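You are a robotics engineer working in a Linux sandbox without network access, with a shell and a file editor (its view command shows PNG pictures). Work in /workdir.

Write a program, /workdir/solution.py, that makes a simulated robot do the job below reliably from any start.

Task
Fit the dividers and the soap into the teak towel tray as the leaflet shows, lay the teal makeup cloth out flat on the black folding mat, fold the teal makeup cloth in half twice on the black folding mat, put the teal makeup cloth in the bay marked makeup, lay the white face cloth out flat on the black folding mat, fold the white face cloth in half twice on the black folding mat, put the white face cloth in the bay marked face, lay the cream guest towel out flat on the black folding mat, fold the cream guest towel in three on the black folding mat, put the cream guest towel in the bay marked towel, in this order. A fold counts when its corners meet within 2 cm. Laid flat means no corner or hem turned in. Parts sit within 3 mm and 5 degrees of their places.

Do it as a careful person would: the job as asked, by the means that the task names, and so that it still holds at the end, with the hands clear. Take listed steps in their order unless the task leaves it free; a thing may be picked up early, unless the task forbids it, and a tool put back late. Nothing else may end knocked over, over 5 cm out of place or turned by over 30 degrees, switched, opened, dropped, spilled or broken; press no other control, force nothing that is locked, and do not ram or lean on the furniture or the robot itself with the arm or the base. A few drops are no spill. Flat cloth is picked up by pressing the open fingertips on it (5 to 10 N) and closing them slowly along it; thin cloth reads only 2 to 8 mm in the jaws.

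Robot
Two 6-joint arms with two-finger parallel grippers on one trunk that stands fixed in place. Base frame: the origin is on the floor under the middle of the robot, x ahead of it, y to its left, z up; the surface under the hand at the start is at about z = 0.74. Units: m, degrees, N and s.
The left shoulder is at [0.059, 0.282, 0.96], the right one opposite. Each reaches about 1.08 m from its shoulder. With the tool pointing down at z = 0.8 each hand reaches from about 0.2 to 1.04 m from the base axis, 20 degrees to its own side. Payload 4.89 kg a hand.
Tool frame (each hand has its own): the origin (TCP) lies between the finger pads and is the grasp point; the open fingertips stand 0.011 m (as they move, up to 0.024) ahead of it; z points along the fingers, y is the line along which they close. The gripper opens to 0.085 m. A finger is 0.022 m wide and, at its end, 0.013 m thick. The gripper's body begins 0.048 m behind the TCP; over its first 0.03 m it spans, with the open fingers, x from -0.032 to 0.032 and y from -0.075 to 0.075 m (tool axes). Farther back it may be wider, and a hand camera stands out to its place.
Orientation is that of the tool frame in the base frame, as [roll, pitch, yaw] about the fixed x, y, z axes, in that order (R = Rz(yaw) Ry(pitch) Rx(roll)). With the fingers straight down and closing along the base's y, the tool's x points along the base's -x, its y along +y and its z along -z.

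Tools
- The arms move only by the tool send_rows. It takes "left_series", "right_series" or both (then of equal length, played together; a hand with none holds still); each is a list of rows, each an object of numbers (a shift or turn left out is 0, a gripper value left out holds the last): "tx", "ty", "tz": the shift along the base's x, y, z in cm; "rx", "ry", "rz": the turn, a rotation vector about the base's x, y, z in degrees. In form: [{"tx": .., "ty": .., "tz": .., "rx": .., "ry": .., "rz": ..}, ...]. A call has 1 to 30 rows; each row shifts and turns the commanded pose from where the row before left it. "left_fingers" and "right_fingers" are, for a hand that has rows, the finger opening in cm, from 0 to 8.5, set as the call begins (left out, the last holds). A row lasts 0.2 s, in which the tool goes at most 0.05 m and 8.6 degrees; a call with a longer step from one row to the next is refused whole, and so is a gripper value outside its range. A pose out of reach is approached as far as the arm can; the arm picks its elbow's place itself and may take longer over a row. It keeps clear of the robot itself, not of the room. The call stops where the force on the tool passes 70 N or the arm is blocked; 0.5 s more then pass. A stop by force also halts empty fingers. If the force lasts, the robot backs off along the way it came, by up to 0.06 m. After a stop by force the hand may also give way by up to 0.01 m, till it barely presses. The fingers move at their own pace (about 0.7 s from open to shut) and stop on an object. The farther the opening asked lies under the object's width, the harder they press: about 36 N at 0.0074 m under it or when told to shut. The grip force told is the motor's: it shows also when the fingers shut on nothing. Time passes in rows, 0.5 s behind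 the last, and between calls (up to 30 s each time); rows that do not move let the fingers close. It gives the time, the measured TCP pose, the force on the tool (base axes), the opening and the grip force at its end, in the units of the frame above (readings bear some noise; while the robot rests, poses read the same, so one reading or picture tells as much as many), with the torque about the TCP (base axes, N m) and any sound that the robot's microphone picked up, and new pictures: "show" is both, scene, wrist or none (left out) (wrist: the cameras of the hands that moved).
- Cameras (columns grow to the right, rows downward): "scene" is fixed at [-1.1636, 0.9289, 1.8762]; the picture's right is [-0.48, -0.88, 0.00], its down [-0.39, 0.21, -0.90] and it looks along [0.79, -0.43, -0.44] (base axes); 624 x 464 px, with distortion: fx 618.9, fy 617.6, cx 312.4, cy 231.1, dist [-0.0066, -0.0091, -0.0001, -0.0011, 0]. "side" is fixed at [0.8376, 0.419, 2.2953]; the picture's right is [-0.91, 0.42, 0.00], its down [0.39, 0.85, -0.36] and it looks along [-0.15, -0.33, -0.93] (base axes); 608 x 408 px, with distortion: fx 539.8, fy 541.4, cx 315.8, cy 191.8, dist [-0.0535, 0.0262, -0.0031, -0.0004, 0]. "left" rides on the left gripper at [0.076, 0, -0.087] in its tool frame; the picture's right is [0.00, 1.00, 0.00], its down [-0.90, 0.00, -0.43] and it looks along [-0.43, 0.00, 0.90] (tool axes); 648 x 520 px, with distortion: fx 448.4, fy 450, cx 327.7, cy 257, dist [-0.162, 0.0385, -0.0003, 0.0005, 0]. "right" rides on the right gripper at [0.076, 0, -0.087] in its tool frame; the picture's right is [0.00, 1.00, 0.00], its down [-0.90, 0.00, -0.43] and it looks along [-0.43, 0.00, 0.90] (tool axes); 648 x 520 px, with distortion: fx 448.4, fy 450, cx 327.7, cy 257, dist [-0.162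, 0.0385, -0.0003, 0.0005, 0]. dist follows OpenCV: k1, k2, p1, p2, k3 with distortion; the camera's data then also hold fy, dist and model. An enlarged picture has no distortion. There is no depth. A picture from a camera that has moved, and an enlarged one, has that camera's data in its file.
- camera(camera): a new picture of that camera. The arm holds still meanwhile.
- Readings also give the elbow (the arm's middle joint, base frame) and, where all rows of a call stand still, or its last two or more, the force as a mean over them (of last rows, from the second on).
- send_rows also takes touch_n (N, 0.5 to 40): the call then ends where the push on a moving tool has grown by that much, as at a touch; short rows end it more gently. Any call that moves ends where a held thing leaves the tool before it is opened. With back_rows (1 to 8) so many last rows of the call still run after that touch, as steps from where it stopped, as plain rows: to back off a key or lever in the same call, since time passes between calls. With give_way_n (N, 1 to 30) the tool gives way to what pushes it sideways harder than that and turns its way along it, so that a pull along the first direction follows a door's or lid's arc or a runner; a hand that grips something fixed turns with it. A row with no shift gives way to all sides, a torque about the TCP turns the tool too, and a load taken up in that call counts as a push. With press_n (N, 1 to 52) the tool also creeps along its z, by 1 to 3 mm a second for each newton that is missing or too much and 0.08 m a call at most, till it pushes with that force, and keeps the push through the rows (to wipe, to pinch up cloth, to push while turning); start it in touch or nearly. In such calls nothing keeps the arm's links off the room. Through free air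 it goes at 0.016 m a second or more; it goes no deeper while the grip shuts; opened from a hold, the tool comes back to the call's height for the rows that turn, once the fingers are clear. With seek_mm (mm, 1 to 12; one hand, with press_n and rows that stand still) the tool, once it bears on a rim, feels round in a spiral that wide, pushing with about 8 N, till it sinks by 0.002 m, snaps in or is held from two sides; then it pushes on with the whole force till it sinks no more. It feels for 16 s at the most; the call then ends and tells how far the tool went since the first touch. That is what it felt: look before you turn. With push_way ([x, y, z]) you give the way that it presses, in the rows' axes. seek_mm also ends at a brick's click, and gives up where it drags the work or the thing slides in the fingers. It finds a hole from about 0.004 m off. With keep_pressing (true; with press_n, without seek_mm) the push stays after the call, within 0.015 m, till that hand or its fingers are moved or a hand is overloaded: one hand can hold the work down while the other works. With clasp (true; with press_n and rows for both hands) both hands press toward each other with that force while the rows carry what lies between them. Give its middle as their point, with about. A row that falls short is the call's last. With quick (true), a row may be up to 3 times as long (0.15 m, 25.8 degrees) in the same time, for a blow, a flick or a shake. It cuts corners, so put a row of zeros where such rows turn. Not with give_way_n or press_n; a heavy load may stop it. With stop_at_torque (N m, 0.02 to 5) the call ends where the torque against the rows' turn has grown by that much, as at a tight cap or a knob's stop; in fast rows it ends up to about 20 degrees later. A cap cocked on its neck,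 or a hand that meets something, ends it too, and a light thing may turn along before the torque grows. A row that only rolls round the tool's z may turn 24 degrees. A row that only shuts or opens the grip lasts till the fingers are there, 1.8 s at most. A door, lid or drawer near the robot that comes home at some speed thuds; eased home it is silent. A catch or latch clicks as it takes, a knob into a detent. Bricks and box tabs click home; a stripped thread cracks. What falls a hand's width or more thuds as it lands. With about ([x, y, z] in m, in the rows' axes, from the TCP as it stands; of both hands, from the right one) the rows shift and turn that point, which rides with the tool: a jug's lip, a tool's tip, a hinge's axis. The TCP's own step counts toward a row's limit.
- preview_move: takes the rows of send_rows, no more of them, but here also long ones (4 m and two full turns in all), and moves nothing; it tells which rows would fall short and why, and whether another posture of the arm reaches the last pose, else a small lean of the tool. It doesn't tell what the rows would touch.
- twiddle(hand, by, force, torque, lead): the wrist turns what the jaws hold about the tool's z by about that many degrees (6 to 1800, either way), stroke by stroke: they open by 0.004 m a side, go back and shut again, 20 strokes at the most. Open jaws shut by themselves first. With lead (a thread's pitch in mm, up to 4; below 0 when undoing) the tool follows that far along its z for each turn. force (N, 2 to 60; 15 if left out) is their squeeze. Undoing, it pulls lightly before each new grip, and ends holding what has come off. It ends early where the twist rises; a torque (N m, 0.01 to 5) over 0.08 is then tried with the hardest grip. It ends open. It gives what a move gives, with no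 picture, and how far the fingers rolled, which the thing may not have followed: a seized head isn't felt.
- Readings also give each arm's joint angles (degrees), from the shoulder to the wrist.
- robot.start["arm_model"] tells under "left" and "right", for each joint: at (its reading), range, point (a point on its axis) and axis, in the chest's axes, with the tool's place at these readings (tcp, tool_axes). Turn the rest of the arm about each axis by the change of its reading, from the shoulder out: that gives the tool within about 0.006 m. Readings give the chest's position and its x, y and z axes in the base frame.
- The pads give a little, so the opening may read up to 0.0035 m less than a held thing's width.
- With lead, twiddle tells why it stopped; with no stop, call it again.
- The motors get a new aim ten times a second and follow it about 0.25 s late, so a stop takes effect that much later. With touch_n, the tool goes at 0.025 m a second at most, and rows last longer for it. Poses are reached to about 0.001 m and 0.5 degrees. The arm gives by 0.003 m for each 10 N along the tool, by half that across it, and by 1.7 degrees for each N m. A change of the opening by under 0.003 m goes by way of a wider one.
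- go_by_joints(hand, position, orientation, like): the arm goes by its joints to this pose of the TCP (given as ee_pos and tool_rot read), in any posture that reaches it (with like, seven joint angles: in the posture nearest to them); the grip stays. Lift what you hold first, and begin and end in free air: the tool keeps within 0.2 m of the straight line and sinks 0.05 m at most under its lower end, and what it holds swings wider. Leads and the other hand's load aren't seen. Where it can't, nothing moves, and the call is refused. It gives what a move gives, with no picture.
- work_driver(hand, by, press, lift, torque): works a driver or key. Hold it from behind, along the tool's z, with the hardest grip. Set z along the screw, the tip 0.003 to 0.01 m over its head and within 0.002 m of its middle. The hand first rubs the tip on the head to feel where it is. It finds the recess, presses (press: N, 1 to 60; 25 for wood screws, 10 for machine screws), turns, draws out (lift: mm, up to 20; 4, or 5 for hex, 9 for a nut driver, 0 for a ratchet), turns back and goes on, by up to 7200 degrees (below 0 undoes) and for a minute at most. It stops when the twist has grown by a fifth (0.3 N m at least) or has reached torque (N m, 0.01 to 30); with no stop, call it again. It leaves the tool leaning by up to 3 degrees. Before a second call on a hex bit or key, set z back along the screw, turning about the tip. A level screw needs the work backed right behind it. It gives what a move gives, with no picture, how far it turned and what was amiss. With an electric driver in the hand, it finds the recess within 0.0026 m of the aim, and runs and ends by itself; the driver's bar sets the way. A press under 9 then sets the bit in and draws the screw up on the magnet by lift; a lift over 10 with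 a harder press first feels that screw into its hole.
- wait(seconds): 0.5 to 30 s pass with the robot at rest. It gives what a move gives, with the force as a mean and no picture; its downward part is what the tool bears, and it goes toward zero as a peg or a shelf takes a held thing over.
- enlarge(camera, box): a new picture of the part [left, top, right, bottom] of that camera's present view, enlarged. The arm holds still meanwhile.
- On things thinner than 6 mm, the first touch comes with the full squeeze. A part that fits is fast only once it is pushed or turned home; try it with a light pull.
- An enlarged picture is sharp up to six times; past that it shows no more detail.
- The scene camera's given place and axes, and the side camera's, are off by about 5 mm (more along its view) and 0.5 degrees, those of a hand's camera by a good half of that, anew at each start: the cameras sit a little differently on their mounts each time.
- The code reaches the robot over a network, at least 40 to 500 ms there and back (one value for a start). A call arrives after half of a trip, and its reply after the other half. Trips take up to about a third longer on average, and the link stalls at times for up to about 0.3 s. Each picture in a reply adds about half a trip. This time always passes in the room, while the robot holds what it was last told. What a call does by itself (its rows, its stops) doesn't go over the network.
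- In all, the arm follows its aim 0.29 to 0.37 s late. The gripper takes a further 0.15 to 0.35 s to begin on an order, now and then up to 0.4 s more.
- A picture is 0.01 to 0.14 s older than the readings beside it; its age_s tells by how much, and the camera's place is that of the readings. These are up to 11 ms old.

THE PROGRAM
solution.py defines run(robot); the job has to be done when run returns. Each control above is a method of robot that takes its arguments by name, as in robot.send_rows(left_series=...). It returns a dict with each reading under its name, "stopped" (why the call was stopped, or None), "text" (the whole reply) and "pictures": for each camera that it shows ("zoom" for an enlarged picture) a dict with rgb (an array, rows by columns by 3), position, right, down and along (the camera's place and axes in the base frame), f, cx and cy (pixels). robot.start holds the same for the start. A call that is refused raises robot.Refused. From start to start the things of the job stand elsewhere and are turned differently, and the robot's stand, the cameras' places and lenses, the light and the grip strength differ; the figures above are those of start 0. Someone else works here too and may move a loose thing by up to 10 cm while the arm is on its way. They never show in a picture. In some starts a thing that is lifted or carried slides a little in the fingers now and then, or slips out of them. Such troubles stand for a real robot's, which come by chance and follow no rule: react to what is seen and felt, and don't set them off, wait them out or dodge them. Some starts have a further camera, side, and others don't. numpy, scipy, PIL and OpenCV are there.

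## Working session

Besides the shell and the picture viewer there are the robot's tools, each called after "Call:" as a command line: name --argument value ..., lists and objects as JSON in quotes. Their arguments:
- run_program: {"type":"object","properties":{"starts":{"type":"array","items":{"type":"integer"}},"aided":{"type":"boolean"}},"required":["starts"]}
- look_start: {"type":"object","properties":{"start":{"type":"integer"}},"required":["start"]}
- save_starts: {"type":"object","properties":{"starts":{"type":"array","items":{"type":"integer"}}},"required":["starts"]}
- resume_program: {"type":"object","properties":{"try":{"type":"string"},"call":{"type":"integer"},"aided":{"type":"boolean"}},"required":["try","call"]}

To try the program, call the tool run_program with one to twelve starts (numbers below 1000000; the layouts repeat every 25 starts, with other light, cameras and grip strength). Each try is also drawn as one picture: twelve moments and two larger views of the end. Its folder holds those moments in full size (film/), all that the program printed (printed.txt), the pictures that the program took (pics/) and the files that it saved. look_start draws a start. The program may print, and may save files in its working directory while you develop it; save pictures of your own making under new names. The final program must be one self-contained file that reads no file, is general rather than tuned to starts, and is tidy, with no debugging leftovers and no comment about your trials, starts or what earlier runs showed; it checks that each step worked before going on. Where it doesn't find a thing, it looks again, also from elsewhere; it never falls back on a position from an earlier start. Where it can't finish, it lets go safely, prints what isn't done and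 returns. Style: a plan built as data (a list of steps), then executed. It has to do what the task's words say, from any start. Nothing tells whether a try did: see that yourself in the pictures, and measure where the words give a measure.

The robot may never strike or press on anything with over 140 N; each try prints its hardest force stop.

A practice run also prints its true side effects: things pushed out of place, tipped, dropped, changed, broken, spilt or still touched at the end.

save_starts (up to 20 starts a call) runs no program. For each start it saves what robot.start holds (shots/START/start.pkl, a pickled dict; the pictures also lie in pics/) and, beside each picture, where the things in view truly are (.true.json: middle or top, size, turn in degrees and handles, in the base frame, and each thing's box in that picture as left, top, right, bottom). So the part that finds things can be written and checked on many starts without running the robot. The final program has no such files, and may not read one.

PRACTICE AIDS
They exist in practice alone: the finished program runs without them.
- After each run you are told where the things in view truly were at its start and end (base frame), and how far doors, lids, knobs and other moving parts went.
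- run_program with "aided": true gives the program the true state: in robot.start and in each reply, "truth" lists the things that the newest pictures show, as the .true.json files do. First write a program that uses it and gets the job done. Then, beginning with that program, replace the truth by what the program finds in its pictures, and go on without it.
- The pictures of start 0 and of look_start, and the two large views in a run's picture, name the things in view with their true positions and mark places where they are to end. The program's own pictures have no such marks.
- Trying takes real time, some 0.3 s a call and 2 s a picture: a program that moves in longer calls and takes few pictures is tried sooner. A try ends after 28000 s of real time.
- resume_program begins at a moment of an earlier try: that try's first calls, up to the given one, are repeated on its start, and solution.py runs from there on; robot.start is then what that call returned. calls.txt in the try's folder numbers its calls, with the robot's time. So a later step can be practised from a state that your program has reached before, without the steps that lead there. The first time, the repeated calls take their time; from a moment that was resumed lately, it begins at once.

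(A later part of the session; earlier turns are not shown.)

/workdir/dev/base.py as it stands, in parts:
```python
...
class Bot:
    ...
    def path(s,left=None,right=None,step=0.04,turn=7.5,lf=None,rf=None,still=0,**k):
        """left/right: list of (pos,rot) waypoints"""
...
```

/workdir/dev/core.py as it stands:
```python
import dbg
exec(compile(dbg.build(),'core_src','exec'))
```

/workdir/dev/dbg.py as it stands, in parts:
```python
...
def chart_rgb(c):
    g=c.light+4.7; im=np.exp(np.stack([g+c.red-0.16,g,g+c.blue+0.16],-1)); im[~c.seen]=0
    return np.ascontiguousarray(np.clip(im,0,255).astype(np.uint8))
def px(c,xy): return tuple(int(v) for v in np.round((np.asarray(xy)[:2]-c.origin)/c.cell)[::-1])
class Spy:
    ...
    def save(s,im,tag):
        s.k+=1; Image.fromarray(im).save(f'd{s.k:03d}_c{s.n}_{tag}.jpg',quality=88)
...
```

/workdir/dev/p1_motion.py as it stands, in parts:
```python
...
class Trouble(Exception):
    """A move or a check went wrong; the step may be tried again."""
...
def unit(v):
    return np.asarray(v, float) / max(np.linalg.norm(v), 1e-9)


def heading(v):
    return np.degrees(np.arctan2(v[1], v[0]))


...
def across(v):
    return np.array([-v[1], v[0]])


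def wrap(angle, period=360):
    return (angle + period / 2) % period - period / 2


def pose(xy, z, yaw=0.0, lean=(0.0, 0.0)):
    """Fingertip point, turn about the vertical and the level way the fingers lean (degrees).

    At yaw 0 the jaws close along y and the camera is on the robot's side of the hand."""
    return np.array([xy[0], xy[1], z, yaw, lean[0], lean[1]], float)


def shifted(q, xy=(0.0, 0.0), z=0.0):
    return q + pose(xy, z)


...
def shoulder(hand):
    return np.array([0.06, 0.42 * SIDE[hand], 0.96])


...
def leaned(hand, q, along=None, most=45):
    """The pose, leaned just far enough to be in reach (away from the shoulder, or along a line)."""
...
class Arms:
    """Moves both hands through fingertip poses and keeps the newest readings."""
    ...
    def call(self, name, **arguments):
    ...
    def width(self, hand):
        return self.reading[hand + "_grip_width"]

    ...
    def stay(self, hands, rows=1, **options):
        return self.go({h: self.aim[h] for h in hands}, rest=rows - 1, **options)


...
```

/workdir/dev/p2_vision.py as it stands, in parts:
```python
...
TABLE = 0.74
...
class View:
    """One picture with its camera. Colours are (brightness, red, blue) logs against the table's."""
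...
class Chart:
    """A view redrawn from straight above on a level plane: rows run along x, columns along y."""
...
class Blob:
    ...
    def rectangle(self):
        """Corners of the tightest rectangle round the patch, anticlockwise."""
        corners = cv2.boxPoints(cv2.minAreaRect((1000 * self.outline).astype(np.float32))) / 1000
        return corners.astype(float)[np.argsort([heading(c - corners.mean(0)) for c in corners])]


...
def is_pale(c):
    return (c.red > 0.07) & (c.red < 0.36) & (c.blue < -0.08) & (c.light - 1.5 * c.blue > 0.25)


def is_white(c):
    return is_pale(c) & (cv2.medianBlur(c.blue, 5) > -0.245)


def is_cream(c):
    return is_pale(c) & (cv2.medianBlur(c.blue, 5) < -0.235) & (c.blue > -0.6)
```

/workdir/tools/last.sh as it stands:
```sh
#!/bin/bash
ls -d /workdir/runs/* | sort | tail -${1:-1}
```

View /workdir/v/a.png

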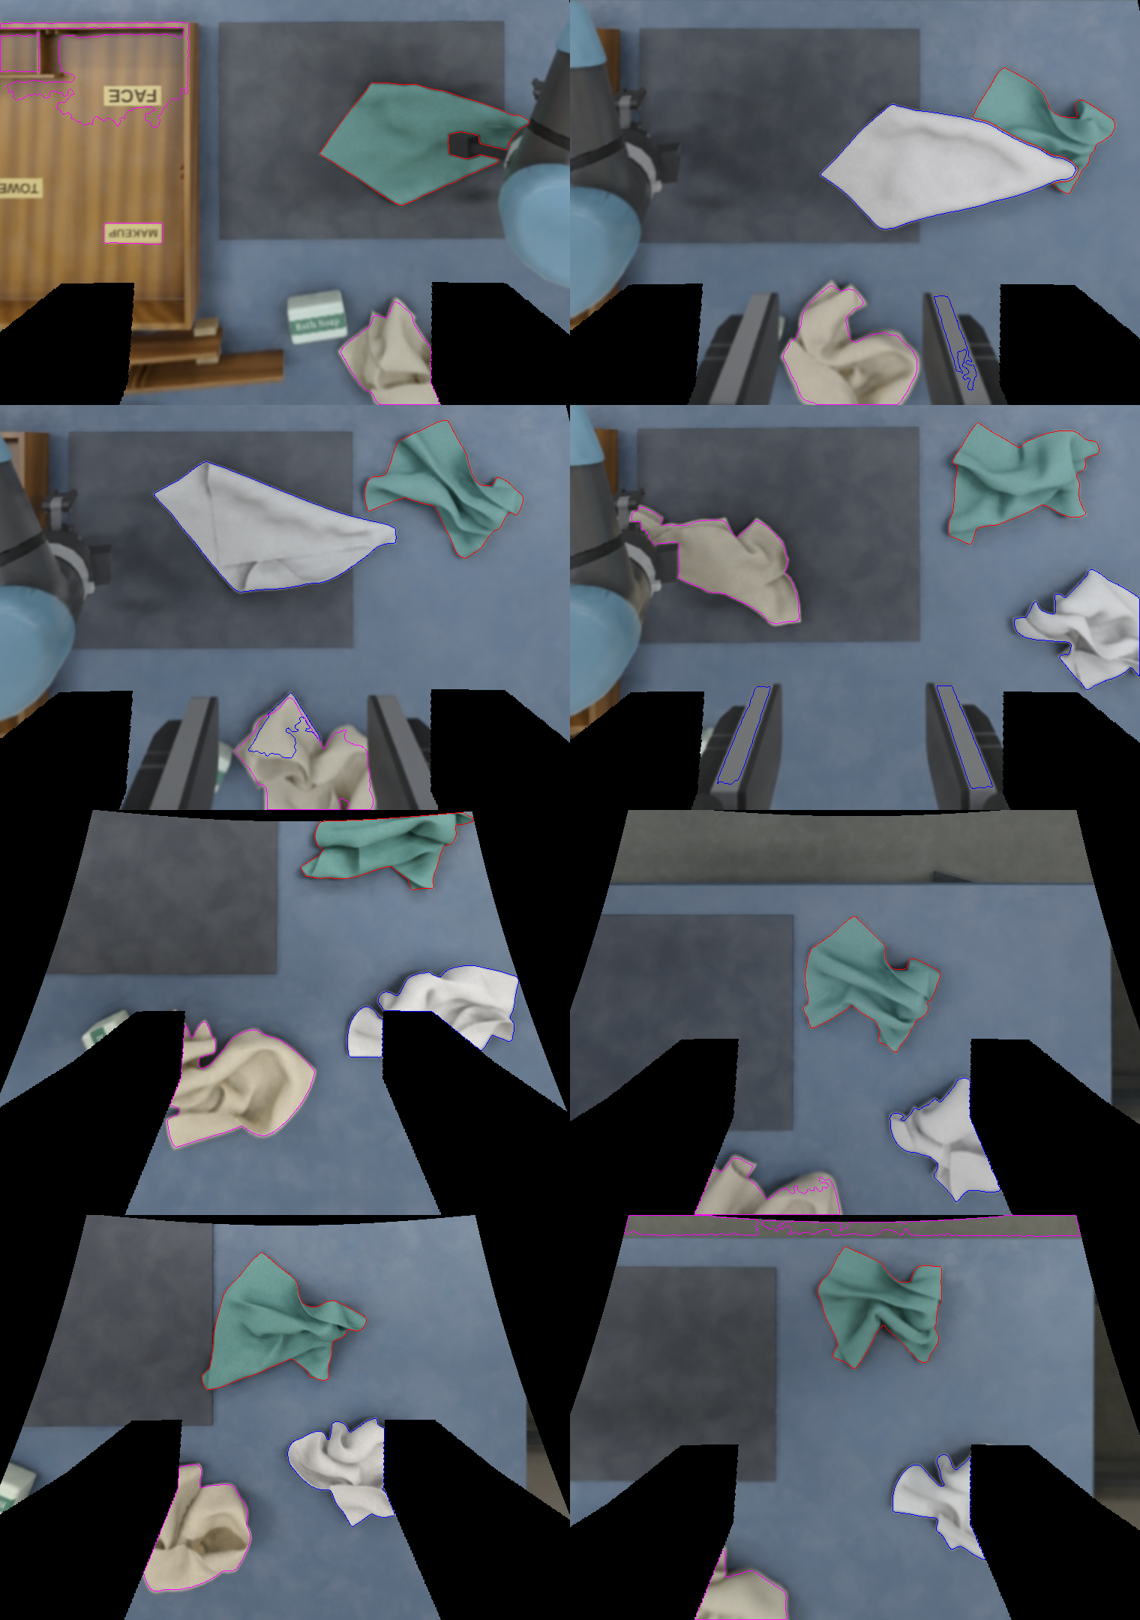

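```bash
cd /workdir; python3 - <<'E'
s=open('dev/p2_vision.py').read()
s=s[:s.index('def is_white')]+'''def is_white(c):
    cream = is_pale(c) & (cv2.GaussianBlur(c.blue, (0, 0), 2) < -0.25)
    cream = ndimage.binary_opening(cream, iterations=4)
    return is_pale(c) & ~ndimage.binary_dilation(cream, iterations=4)


def is_cream(c):
    return is_pale(c) & (c.blue > -0.6)


class Corner:
    """A bend in an outline: its point and angle, and how far the outline runs straight from it."""

    def __init__(self, outline, index):
        self.index = index
        self.point = outline[index]
        self.reach = [straight_run(outline, index, s) for s in (1, -1)]
        lines = []
        for s, run in zip((1, -1), self.reach):
            points = outline[(index + s * np.arange(5, np.clip(run - 8, 16, 45))) % len(outline)]
            along = np.linalg.svd(points - points.mean(0))[2][0]
            lines.append((points.mean(0), along * np.sign(along @ (points[-1] - points[0]))))
        (a, u), (b, v) = lines
        self.angle = np.degrees(np.arccos(np.clip(u @ v, -1, 1)))
        self.inward = unit(u + v)
        meet = a + u * ((b - a) @ across(v)) / (u @ across(v) or 1e-9)
        self.blunt = np.linalg.norm(meet - self.point)
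        if self.blunt < 0.008:
            self.point = meet


def straight_run(outline, index, step, slack=0.005):
    """How many millimetres the outline keeps straight from one of its points."""
    points = outline[(index + step * np.arange(min(450, len(outline) // 2))) % len(outline)] - outline[index]
    for run in range(12, len(points), 2):
        if np.abs(points[:run] @ across(unit(points[run]))).max() > slack + 0.012 * 0.001 * run:
            return run
    return len(points)


def corners_of(blob, span=16):
    """The outward bends of a patch's outline, in order."""
    p = blob.outline
    ahead, behind = np.roll(p, -span, 0) - p, np.roll(p, span, 0) - p
    angle = np.degrees(np.arctan2(ahead[:, 0] * behind[:, 1] - ahead[:, 1] * behind[:, 0],
                                  (ahead * behind).sum(1))) % 360
    sharpest = ndimage.minimum_filter1d(angle, 2 * span - 5, mode="wrap")
    return [Corner(p, i) for i in np.flatnonzero((angle == sharpest) & (angle < 150))]

'''
open('dev/p2_vision.py','w').write(s)
E
cat > dev/p5_cloth.py <<'E'

# ---------------------------------------------------------------- cloths

MAT = 0.743
MAT_HALF = np.array([0.145, 0.19])
PINCH = 0.04


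def note(*a):
    pass


def draw(*a, **k):
    pass


class Cloth:
    def __init__(self, name, colour, size):
        self.name, self.colour, self.size = name, colour, np.array(size)


TEAL = Cloth("teal makeup cloth", is_teal, (0.22, 0.22))
WHITE = Cloth("white face cloth", is_white, (0.25, 0.25))
CREAM = Cloth("cream guest towel", is_cream, (0.25, 0.33))


class Hem:
    """A straight stretch of outline that begins at a square corner; the cloth lies to its left."""

    def __init__(self, start, end, whole, worth):
        self.start, self.end, self.whole, self.worth = start, end, whole, worth
        self.length = np.linalg.norm(end - start)
        self.along = unit(end - start)
        self.inward = across(self.along)


def hems_of(blob, cloth):
    corners = corners_of(blob)
    count = len(blob.outline)
    hems = []
    for corner in corners:
        if abs(corner.angle - 90) > 15 or corner.blunt > 0.007 or min(corner.reach) < 25:
            continue
        for step, run in zip((1, -1), corner.reach):
            ends = [c for c in corners if c is not corner and 0 <= run + 6 - (step * (c.index - corner.index)) % count < 45]
            far = max(ends, key=lambda c: (step * (c.index - corner.index)) % count, default=None)
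            end = far.point if far else blob.outline[(corner.index + step * (run - 10)) % count]
            length = np.linalg.norm(end - corner.point)
            if not 0.085 < length < cloth.size.max() + 0.02:
                continue
            fits = np.abs(length - cloth.size + 0.008).min() < 0.025
            whole = bool(far) and fits and abs(far.angle - 90) < 25
            worth = length + 0.2 * whole - 0.003 * abs(corner.angle - 90) + 0.0003 * min(min(corner.reach), 100)
            hems.append(Hem(*(corner.point, end)[::step], whole, worth))
    return sorted(hems, key=lambda hem: -hem.worth)


class ClothWork:
    def __init__(self, arms, mat):
        self.arms, self.mat = arms, mat

    def parked(self, hand):
        return pose((self.mat[0] - 0.17, self.mat[1] + SIDE[hand] * 0.36), 1.0, -60 * SIDE[hand])

    def lookout(self, hand, target):
        return leaned(hand, pose((target[0] - 0.075, target[1]), 1.21))

    def look(self, cloth, target=None):
        target = self.mat + (0, 0.02) if target is None else target
        hand = "left" if target[1] > -0.02 else "right"
        self.arms.go({hand: self.lookout(hand, target), OTHER[hand]: self.parked(OTHER[hand])}, fingers={h: WIDE for h in HANDS})
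        view = View(self.arms.call("camera", camera=hand)["pictures"][hand])
        chart = Chart(view, target, (0.24, 0.36), MAT + 0.002)
        room = (chart.xy[..., 1] > self.mat[1] - 0.21) & (chart.xy[..., 0] > self.mat[0] - 0.19)
        blobs = chart.blobs(cloth.colour(chart) & room, 0.004)
        blob = min(blobs, key=lambda b: np.linalg.norm(b.middle - target), default=None)
        draw(chart, blob, cloth)
        return blob

    def pinch(self, grips, opening=PINCH, press=7):
        arms = self.arms
        high = {h: leaned(h, shifted(q, z=0.10), way(q[3])) for h, q in grips.items()}
        grips = {h: shifted(q, z=-0.10) for h, q in high.items()}
        arms.go({h: [high[h], shifted(q, z=0.02)] for h, q in grips.items()}, fingers={h: opening for h in grips})
        for h, q in grips.items():
            arms.go({h: shifted(q, z=-0.006)}, speed=0.025, touch_n=3)
        arms.stay(grips, 3, press_n=press)
        arms.stay(grips, 1, press_n=press, fingers={h: 0 for h in grips})
        for h in grips:
            if arms.width(h) < 0.0008:
                raise Trouble("the pinch is empty")

    def let_go(self, hands, opening=0.035):
        arms = self.arms
        arms.stay(hands, fingers={h: opening for h in hands})
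        arms.go({h: leaned(h, shifted(arms.aim[h], z=0.08)) for h in hands})

    def drag_out(self, cloth, blob):
        """Hangs the cloth from one outlying point and trails it onto the mat."""
        arms = self.arms
        corners = corners_of(blob)
        corner = max(corners, key=lambda c: np.linalg.norm(c.point - blob.middle) - 0.001 * abs(c.angle - 85)
                     + 0.0005 * min(min(c.reach), 60) - 3 * max(0, np.linalg.norm(c.point - shoulder("left")[:2]) - 0.92))
        note("drag_out", corner.point, corner.angle)
        hand = "left"
        arms.go({"right": self.parked("right")})
        self.pinch({hand: pose(corner.point + 0.022 * corner.inward, MAT, wrap(heading(corner.inward) + 90 + 30, 180) - 30)})
        length = np.linalg.norm(cloth.size)
        q = arms.aim[hand]
        along = way(65)
        end = self.mat + (-0.07, -0.09) + along * (length - 0.03)
        yaw = wrap(65 + 90 + 30, 180) - 30
        start = end - along * (length + 0.02)
        arms.go({hand: [leaned(hand, pose(q[:2] - (0.04, 0), TABLE + length * 0.8, q[3])),
                        leaned(hand, pose(start, MAT + length, yaw)),
                        leaned(hand, pose(end - 0.06 * along, MAT + 0.04, yaw)),
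                        leaned(hand, pose(end, MAT + 0.012, yaw))]})
        self.let_go([hand])

    def hem_grips(self, hem, inset=0.014, depth=0.013):
        ends = sorted([hem.start + inset * hem.along, hem.end - inset * hem.along], key=lambda p: p[1])
        line = unit(ends[1] - ends[0])
        lean = np.interp(hem.length, [0.09, 0.2], [18, 0])
        return {"right": pose(ends[0] + depth * hem.inward, MAT, heading(line), lean * line),
                "left": pose(ends[1] + depth * hem.inward, MAT, heading(line) - 180, -lean * line)}

    def pair(self, middle, z, span, angle=90, lean=(0, 0)):
        line = way(angle)
        inward = np.interp(span, [0.06, 0.17], [18, 0])
        return {h: leaned(h, pose(middle + SIDE[h] * line * span / 2, z, angle - 90 - 90 * SIDE[h],
                                  lean - SIDE[h] * inward * line)) for h in HANDS}

    def spread(self, cloth, hem):
        """Hangs the cloth from two points of one hem and trails it onto the mat."""
        arms = self.arms
        note("spread", hem.start, hem.end, hem.length, hem.whole)
        grips = self.hem_grips(hem)
        gap = grips["left"][:2] - grips["right"][:2]
        span, angle = np.linalg.norm(gap), heading(gap)
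        middle = grips["right"][:2] + gap / 2
        arms.go({h: leaned(h, shifted(grips[h], SIDE[h] * 0.08 * unit(gap), 0.2)) for h in HANDS})
        self.pinch(grips)
        drop = cloth.size[np.argmax(np.abs(cloth.size - hem.length))] if hem.whole else 0.9 * np.linalg.norm(cloth.size)
        end = self.mat + (min(drop / 2, 0.135) - 0.015, 0)
        start = end - (drop + 0.04, 0)
        stations = [self.pair(middle + 0.3 * drop * hem.inward, MAT + 0.7 * drop, span, angle),
                    self.pair((middle + start) / 2, MAT + drop + 0.03, span, (angle + 90) / 2),
                    self.pair(start, MAT + drop + 0.02, span)]
        arms.go({h: [s[h] for s in stations] for h in HANDS}, rest=3)
        stations = [self.pair(end - (0.07, 0), MAT + 0.04, span), self.pair(end, MAT + 0.008, span)]
        arms.go({h: [s[h] for s in stations] for h in HANDS}, speed=0.16)
        self.let_go(HANDS)

    def recover(self):
        arms = self.arms
        arms.stay(HANDS, fingers={h: 0.05 for h in HANDS})
        arms.go({h: leaned(h, shifted(arms.aim[h], (0, 0.03 * SIDE[h]), max(0, 0.9 - arms.aim[h][2]))) for h in HANDS})

    def lay_flat(self, cloth, where, tries=5):
        blob = self.look(cloth, where)
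        for i in range(tries):
            hems = hems_of(blob, cloth)
            try:
                if hems and i:
                    self.spread(cloth, hems[0])
                else:
                    self.drag_out(cloth, blob)
            except Trouble as trouble:
                note("TROUBLE", trouble)
                self.recover()
            blob = self.look(cloth)
            r = blob.rectangle()
            fill = blob.area / np.linalg.norm(r[1] - r[0]) / np.linalg.norm(r[2] - r[1])
            note("area", blob.area, "fill", fill, np.linalg.norm(r[1] - r[0]), np.linalg.norm(r[2] - r[1]))
            if fill > 0.95 and blob.area > 0.8 * cloth.size.prod():
                return blob
E
cat >> dev/dbg.py <<'E'
def hook(core,spy):
    core.note=spy.say
    def draw(c,b,cloth=None,marks=(),tag='v'):
        spy.save(render(core,c,b,cloth,marks),tag)
    core.draw=draw
def render(core,c,b,cloth=None,marks=()):
    im=chart_rgb(c)
    if b is not None:
        cv2.polylines(im,[np.array([px(c,p) for p in b.outline])],True,(255,0,0),1)
        if cloth is not None:
            for k in core.corners_of(b):
                cv2.putText(im,f'{k.angle:.0f}',px(c,k.point),0,0.5,(255,255,0),1)
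            for h in core.hems_of(b,cloth)[:1]: cv2.line(im,px(c,h.start),px(c,h.end),(0,255,0) if h.whole else (0,128,255),2)
    for m in marks: cv2.circle(im,px(c,m),4,(255,0,255),-1)
    return im
E
cat > solution.py <<'E'
import sys,os; sys.path.insert(0,'/workdir/dev')
import core,dbg,numpy as np
def run(robot):
    spy=dbg.Spy(robot); dbg.hook(core,spy); T=spy.truth; st=int(os.getcwd().split('start')[-1])
    cloth=[core.TEAL,core.WHITE,core.CREAM][st%3]
    w=core.ClothWork(core.Arms(spy),np.array(T['black folding mat']['top'][:2]))
    w.lay_flat(cloth,np.array(T[cloth.name]['centre'][:2]))
E
cat > tools/grid.py <<'E'
import sys,glob,os
from PIL import Image, ImageDraw
# grid.py RUNPREFIX [scale] [pattern] [maxcols] [starts...]: one row per start
pre=sys.argv[1]; sc=float(sys.argv[2]) if len(sys.argv)>2 else 0.4; pat=sys.argv[3] if len(sys.argv)>3 else 'd*.jpg'
mc=int(sys.argv[4]) if len(sys.argv)>4 else 7
ds=sorted(glob.glob(f'/workdir/runs/{pre}_*'),key=lambda d:int(d.split('start')[-1].split('_')[0]))
if len(sys.argv)>5: ds=[d for d in ds if d.split('start')[-1].split('_')[0] in sys.argv[5:]]
rows=[]
for d in ds:
    fs=sorted(glob.glob(d+'/'+pat))
    for i in range(0,len(fs),mc): rows.append((d,fs[i:i+mc]))
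if os.environ.get('FLAT'):
    al=[(d,f) for d,fs in rows for f in fs]; rows=[(None,al[i:i+mc]) for i in range(0,len(al),mc)]
else: rows=[(d,[(d,f) for f in fs]) for d,fs in rows]
ims={f:Image.open(f).convert('RGB') for d,fs in rows for _,f in fs}
w=int(max(m.width for m in ims.values())*sc); h=int(max(m.height for m in ims.values())*sc)
W=Image.new('RGB',(w*max(len(fs) for d,fs in rows),h*len(rows)))
for r,(_,fs) in enumerate(rows):
    for i,(d,f) in enumerate(fs):
        m=ims[f]; m=m.resize((int(m.width*sc),int(m.height*sc)),Image.LANCZOS)
        ImageDraw.Draw(m).text((3,3),'s'+d.split('start')[-1]+' '+os.path.basename(f)[:-4],fill=(255,255,0)); W.paste(m,(i*w,r*h))
W.save('/workdir/v/a.png'); print(W.size)
E
```

```text
(no output)
```

Call:
run_program --starts '[3,4,5,6,7,8]' --aided true

```text
start 3: the program ran to its end; ended at 128 s after 53 calls; force stops 0; side effects: none; picture: runs/007_start3/film.png
truly, at the start (base frame, m): long divider middle [0.898, -0.253, 0.767], turned -85.0 degrees; short divider middle [0.864, -0.234, 0.767], turned -85.0 degrees; green bath soap middle [0.834, -0.032, 0.755], turned 99.0 degrees; teal makeup cloth middle [0.535, 0.361, 0.762]; black folding mat top [0.595, 0.03, 0.743], turned -90.0 degrees; bay marked makeup top [0.729, -0.274, 0.746], turned -90.0 degrees; white face cloth middle [0.764, 0.385, 0.759]; bay marked face top [0.547, -0.274, 0.746], turned -90.0 degrees; cream guest towel middle [0.896, 0.097, 0.763]; bay marked towel top [0.669, -0.432, 0.746], turned -90.0 degrees
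truly, at the end (base frame, m): long divider middle [0.898, -0.253, 0.767], turned -85.0 degrees; short divider middle [0.864, -0.234, 0.767], turned -85.0 degrees; green bath soap middle [0.834, -0.032, 0.755], turned 99.0 degrees; teal makeup cloth middle [0.616, 0.043, 0.746]; black folding mat top [0.595, 0.03, 0.743], turned -90.0 degrees; bay marked makeup top [0.729, -0.274, 0.746], turned -90.0 degrees; white face cloth middle [0.764, 0.385, 0.759]; bay marked face top [0.547, -0.274, 0.746], turned -90.0 degrees; cream guest towel middle [0.896, 0.097, 0.763]; bay marked towel top [0.669, -0.432, 0.746], turned -90.0 degrees; teak towel tray middle [0.638, -0.35, 0.766], turned -90.0 degrees

start 4: the program ran to its end; ended at 79 s after 34 calls; force stops 0; side effects: none; picture: runs/007_start4/film.png
truly, at the start (base frame, m): long divider middle [0.959, -0.332, 0.767], turned -95.0 degrees; short divider middle [0.928, -0.307, 0.767], turned -95.0 degrees; green bath soap middle [0.916, -0.094, 0.755], turned -21.0 degrees; teal makeup cloth middle [0.65, 0.279, 0.76]; black folding mat top [0.645, -0.07, 0.743], turned -90.0 degrees; bay marked makeup top [0.779, -0.374, 0.746], turned -90.0 degrees; white face cloth middle [0.827, 0.335, 0.757]; bay marked face top [0.597, -0.374, 0.746], turned -90.0 degrees; cream guest towel middle [0.924, 0.012, 0.763]; bay marked towel top [0.719, -0.532, 0.746], turned -90.0 degrees
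truly, at the end (base frame, m): long divider middle [0.959, -0.332, 0.767], turned -95.0 degrees; short divider middle [0.928, -0.307, 0.767], turned -95.0 degrees; green bath soap middle [0.916, -0.094, 0.755], turned -21.0 degrees; teal makeup cloth middle [0.65, 0.279, 0.76]; black folding mat top [0.645, -0.07, 0.743], turned -90.0 degrees; bay marked makeup top [0.779, -0.374, 0.746], turned -90.0 degrees; white face cloth middle [0.662, -0.061, 0.745]; bay marked face top [0.597, -0.374, 0.746], turned -90.0 degrees; cream guest towel middle [0.924, 0.012, 0.763]; bay marked towel top [0.719, -0.532, 0.746], turned -90.0 degrees

start 5: the program ran to its end; ended at 136 s after 61 calls; force stops 0; side effects: none; picture: runs/007_start5/film.png
truly, at the start (base frame, m): long divider middle [0.942, -0.426, 0.767], turned -87.0 degrees; short divider middle [0.908, -0.405, 0.767], turned -87.0 degrees; green bath soap middle [0.941, -0.179, 0.755], turned -55.0 degrees; teal makeup cloth middle [0.57, 0.258, 0.759]; black folding mat top [0.645, -0.07, 0.743], turned -90.0 degrees; bay marked makeup top [0.779, -0.374, 0.746], turned -90.0 degrees; white face cloth middle [0.771, 0.346, 0.758]; bay marked face top [0.597, -0.374, 0.746], turned -90.0 degrees; cream guest towel middle [0.962, 0.061, 0.762]; bay marked towel top [0.719, -0.532, 0.746], turned -90.0 degrees; teak towel tray middle [0.688, -0.45, 0.766], turned -90.0 degrees
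truly, at the end (base frame, m): long divider middle [0.942, -0.426, 0.767], turned -87.0 degrees; short divider middle [0.908, -0.405, 0.767], turned -87.0 degrees; green bath soap middle [0.941, -0.179, 0.755], turned -55.0 degrees; teal makeup cloth middle [0.57, 0.259, 0.759]; black folding mat top [0.645, -0.07, 0.743], turned -90.0 degrees; bay marked makeup top [0.779, -0.374, 0.746], turned -90.0 degrees; white face cloth middle [0.771, 0.346, 0.758]; bay marked face top [0.597, -0.374, 0.746], turned -90.0 degrees; cream guest towel middle [0.667, -0.047, 0.748]; bay marked towel top [0.719, -0.532, 0.746], turned -90.0 degrees

start 6: the program ran to its end; ended at 117 s after 46 calls; force stops 0; side effects: none; picture: runs/007_start6/film.png
truly, at the start (base frame, m): long divider middle [0.944, -0.377, 0.767], turned -94.0 degrees; short divider middle [0.913, -0.352, 0.767], turned -94.0 degrees; green bath soap middle [0.877, -0.075, 0.755], turned -100.0 degrees; teal makeup cloth middle [0.617, 0.408, 0.761]; black folding mat top [0.645, 0.03, 0.743], turned -90.0 degrees; bay marked makeup top [0.779, -0.274, 0.746], turned -90.0 degrees; white face cloth middle [0.805, 0.369, 0.759]; bay marked face top [0.597, -0.274, 0.746], turned -90.0 degrees; cream guest towel middle [0.955, 0.13, 0.76]; bay marked towel top [0.719, -0.432, 0.746], turned -90.0 degrees; teak towel tray middle [0.688, -0.35, 0.766], turned -90.0 degrees
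truly, at the end (base frame, m): long divider middle [0.944, -0.377, 0.767], turned -94.0 degrees; short divider middle [0.913, -0.352, 0.767], turned -94.0 degrees; green bath soap middle [0.877, -0.075, 0.755], turned -100.0 degrees; teal makeup cloth middle [0.67, 0.051, 0.746]; black folding mat top [0.645, 0.03, 0.743], turned -90.0 degrees; bay marked makeup top [0.779, -0.274, 0.746], turned -90.0 degrees; white face cloth middle [0.805, 0.369, 0.759]; bay marked face top [0.597, -0.274, 0.746], turned -90.0 degrees; cream guest towel middle [0.955, 0.13, 0.76]; bay marked towel top [0.719, -0.432, 0.746], turned -90.0 degrees; teak towel tray middle [0.688, -0.35, 0.766], turned -90.0 degrees

start 7: the program ran to its end; ended at 124 s after 50 calls; force stops 0; side effects: none; picture: runs/007_start7/film.png
truly, at the start (base frame, m): long divider middle [0.872, -0.356, 0.767], turned -84.0 degrees; short divider middle [0.837, -0.337, 0.767], turned -84.0 degrees; green bath soap middle [0.826, -0.032, 0.755], turned 64.0 degrees; teal makeup cloth middle [0.482, 0.301, 0.762]; black folding mat top [0.545, -0.02, 0.743], turned -90.0 degrees; bay marked makeup top [0.679, -0.324, 0.746], turned -90.0 degrees; white face cloth middle [0.743, 0.357, 0.757]; bay marked face top [0.497, -0.324, 0.746], turned -90.0 degrees; cream guest towel middle [0.834, 0.099, 0.758]; bay marked towel top [0.619, -0.482, 0.746], turned -90.0 degrees; teak towel tray middle [0.588, -0.4, 0.766], turned -90.0 degrees; slotted beech block middle [0.849, -0.278, 0.75], turned -84.0 degrees; slotted beech block middle [0.861, -0.392, 0.75], turned -84.0 degrees; leaflet middle [1.02, -0.419, 0.873], turned -90.0 degrees
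truly, at the end (base frame, m): long divider middle [0.872, -0.356, 0.767], turned -84.0 degrees; short divider middle [0.837, -0.337, 0.767], turned -84.0 degrees; green bath soap middle [0.826, -0.032, 0.755], turned 64.0 degrees; teal makeup cloth middle [0.482, 0.301, 0.762]; black folding mat top [0.545, -0.02, 0.743], turned -90.0 degrees; bay marked makeup top [0.679, -0.324, 0.746], turned -90.0 degrees; white face cloth middle [0.561, 0.013, 0.749]; bay marked face top [0.497, -0.324, 0.746], turned -90.0 degrees; cream guest towel middle [0.834, 0.099, 0.758]; bay marked towel top [0.619, -0.482, 0.746], turned -90.0 degrees; teak towel tray middle [0.588, -0.4, 0.766], turned -90.0 degrees

start 8: the program ran to its end; ended at 87 s after 36 calls; force stops 0; side effects: none; picture: runs/007_start8/film.png
truly, at the start (base frame, m): long divider middle [0.9, -0.46, 0.767], turned -95.0 degrees; short divider middle [0.869, -0.435, 0.767], turned -95.0 degrees; green bath soap middle [0.809, -0.155, 0.755], turned -113.0 degrees; teal makeup cloth middle [0.607, 0.222, 0.759]; black folding mat top [0.595, -0.07, 0.743], turned -90.0 degrees; bay marked makeup top [0.729, -0.374, 0.746], turned -90.0 degrees; white face cloth middle [0.788, 0.325, 0.758]; bay marked face top [0.547, -0.374, 0.746], turned -90.0 degrees; cream guest towel middle [0.853, 0.076, 0.761]; bay marked towel top [0.669, -0.532, 0.746], turned -90.0 degrees
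truly, at the end (base frame, m): long divider middle [0.9, -0.46, 0.767], turned -95.0 degrees; short divider middle [0.869, -0.435, 0.767], turned -95.0 degrees; green bath soap middle [0.809, -0.155, 0.755], turned -113.0 degrees; teal makeup cloth middle [0.611, 0.233, 0.756]; black folding mat top [0.595, -0.07, 0.743], turned -90.0 degrees; bay marked makeup top [0.729, -0.374, 0.746], turned -90.0 degrees; white face cloth middle [0.788, 0.325, 0.758]; bay marked face top [0.547, -0.374, 0.746], turned -90.0 degrees; cream guest towel middle [0.608, -0.049, 0.745]; bay marked towel top [0.669, -0.532, 0.746], turned -90.0 degrees
```

```bash
cd /workdir; for d in $(tools/last.sh 6); do echo $d; grep '^#' $d/log.txt| cut -c1-170; done; python3 tools/grid.py 007 0.45
```

```text
/workdir/runs/007_start3
# drag_out [0.479 0.437] 84.67642782332517
# TROUBLE the pinch is empty
# area 0.018435999999999998 fill 0.6597245198319523 0.17067943730632723 0.16372796778589593
# spread [0.615 0.409] [0.492 0.409] 0.1231836400158744 False
# TROUBLE an arm fell short of its aim
# area 0.018342 fill 0.6580593939101274 0.1704614329530928 0.16351419515691643
# spread [0.491 0.409] [0.435 0.322] 0.10358726579102183 False
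# area 0.032612999999999996 fill 0.8505345373559224 0.22404064381612857 0.17114806166310673
# spread [0.499 0.001] [ 0.658 -0.025] 0.1612005000947824 False
# area 0.049068999999999995 fill 0.9151011288356944 0.24594614703983647 0.21802088235642075
# spread [0.742 0.107] [0.515 0.109] 0.2269876006664699 False
# area 0.054667999999999994 fill 0.9431428470944748 0.23345418450805264 0.2482870380724993
/workdir/runs/007_start4
# drag_out [0.863 0.229] 88.99839870109868
# area 0.053138 fill 0.8748427342231012 0.24735116856669542 0.24556204913346139
# spread [0.504 0.033] [ 0.599 -0.166] 0.22053421709206308 True
# TROUBLE the pinch is empty
# area 0.051195 fill 0.915131812419528 0.22158480633480057 0.2524665911666908
# spread [0.505 0.04 ] [ 0.597 -0.16 ] 0.2207003882717557 True
# area 0.058954 fill 0.9545341771910625 0.24859832883269786 0.24844118342742674
/workdir/runs/007_start5
# drag_out [0.96  0.179] 57.137868840078724
# area 0.036413 fill 0.7232817513047696 0.18044708916369695 0.2789967039541135
# spread [0.727 0.216] [0.52  0.087] 0.24314683434351997 False
# area 0.036379999999999996 fill 0.7450145023370497 0.17253807127039708 0.283017329712903
# spread [ 0.784 -0.2  ] [0.78  0.059] 0.25921643027055385 True
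# area 0.041950999999999995 fill 0.7742523774328154 0.18839865311169626 0.2875954272381355
# spread [ 0.796 -0.2  ] [0.786 0.058] 0.2584332632121519 True
# area 0.050796 fill 0.8182892838181397 0.21289433012301426 0.29158055310734526
# spread [0.58  0.002] [ 0.636 -0.228] 0.23720447467414094 False
# area 0.063359 fill 0.8307146399697977 0.23986095783663675 0.3179778629722835
/workdir/runs/007_start6
# drag_out [0.535 0.367] 84.9306691718512
# area 0.030684999999999997 fill 0.689272000080398 0.16114212005699288 0.27626534993507135
# spread [ 0.723 -0.022] [0.72  0.192] 0.21441906817781134 True
# area 0.056065 fill 0.9402025267383805 0.23892397075120486 0.24958052198523947
# spread [ 0.525 -0.079] [ 0.762 -0.077] 0.23708067602639865 False
# TROUBLE the pinch is empty
# area 0.058013999999999996 fill 0.9470221242227871 0.24746187668438913 0.24755082805503015
# spread [ 0.771 -0.068] [0.749 0.14 ] 0.20949173847863004 False
# area 0.058441 fill 0.9617088238201561 0.24287648652779617 0.2502007263570426
/workdir/runs/007_start7
# drag_out [0.786 0.253] 62.32675201584342
# area 0.027094999999999998 fill 0.6336739746283989 0.14706669011014767 0.29074279847171297
# spread [0.56  0.157] [0.471 0.023] 0.15999419484390043 False
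# area 0.022306 fill 0.6959556455229716 0.13132025376544226 0.24406664002919792
# spread [ 0.546 -0.107] [ 0.666 -0.096] 0.12086082064232194 False
# area 0.036453 fill 0.6877817586576206 0.25677647687457805 0.20640840909908462
# spread [ 0.45  -0.067] [ 0.662 -0.082] 0.2128412585198713 False
# TROUBLE an arm fell short of its aim
# area 0.036416 fill 0.6886016339486537 0.2573080837092473 0.20552788876267838
# spread [ 0.45  -0.067] [ 0.664 -0.082] 0.21481909086643444 False
# TROUBLE an arm fell short of its aim
# area 0.036413 fill 0.6882663926596398 0.25766710380572083 0.20532456964045032
/workdir/runs/007_start8
# drag_out [ 0.822 -0.052] 63.18971288766273
# area 0.056822 fill 0.7953056369141354 0.23517958367524855 0.3037965502510421
# spread [0.495 0.08 ] [ 0.547 -0.14 ] 0.2262074818554093 True
# area 0.063224 fill 0.8723352443672804 0.24295549143332978 0.2983127597669235
# spread [0.517 0.122] [ 0.495 -0.177] 0.299125589447348 True
# area 0.078706 fill 0.968879817664266 0.2496684734576272 0.3253675416420175
(1944, 1296)
```

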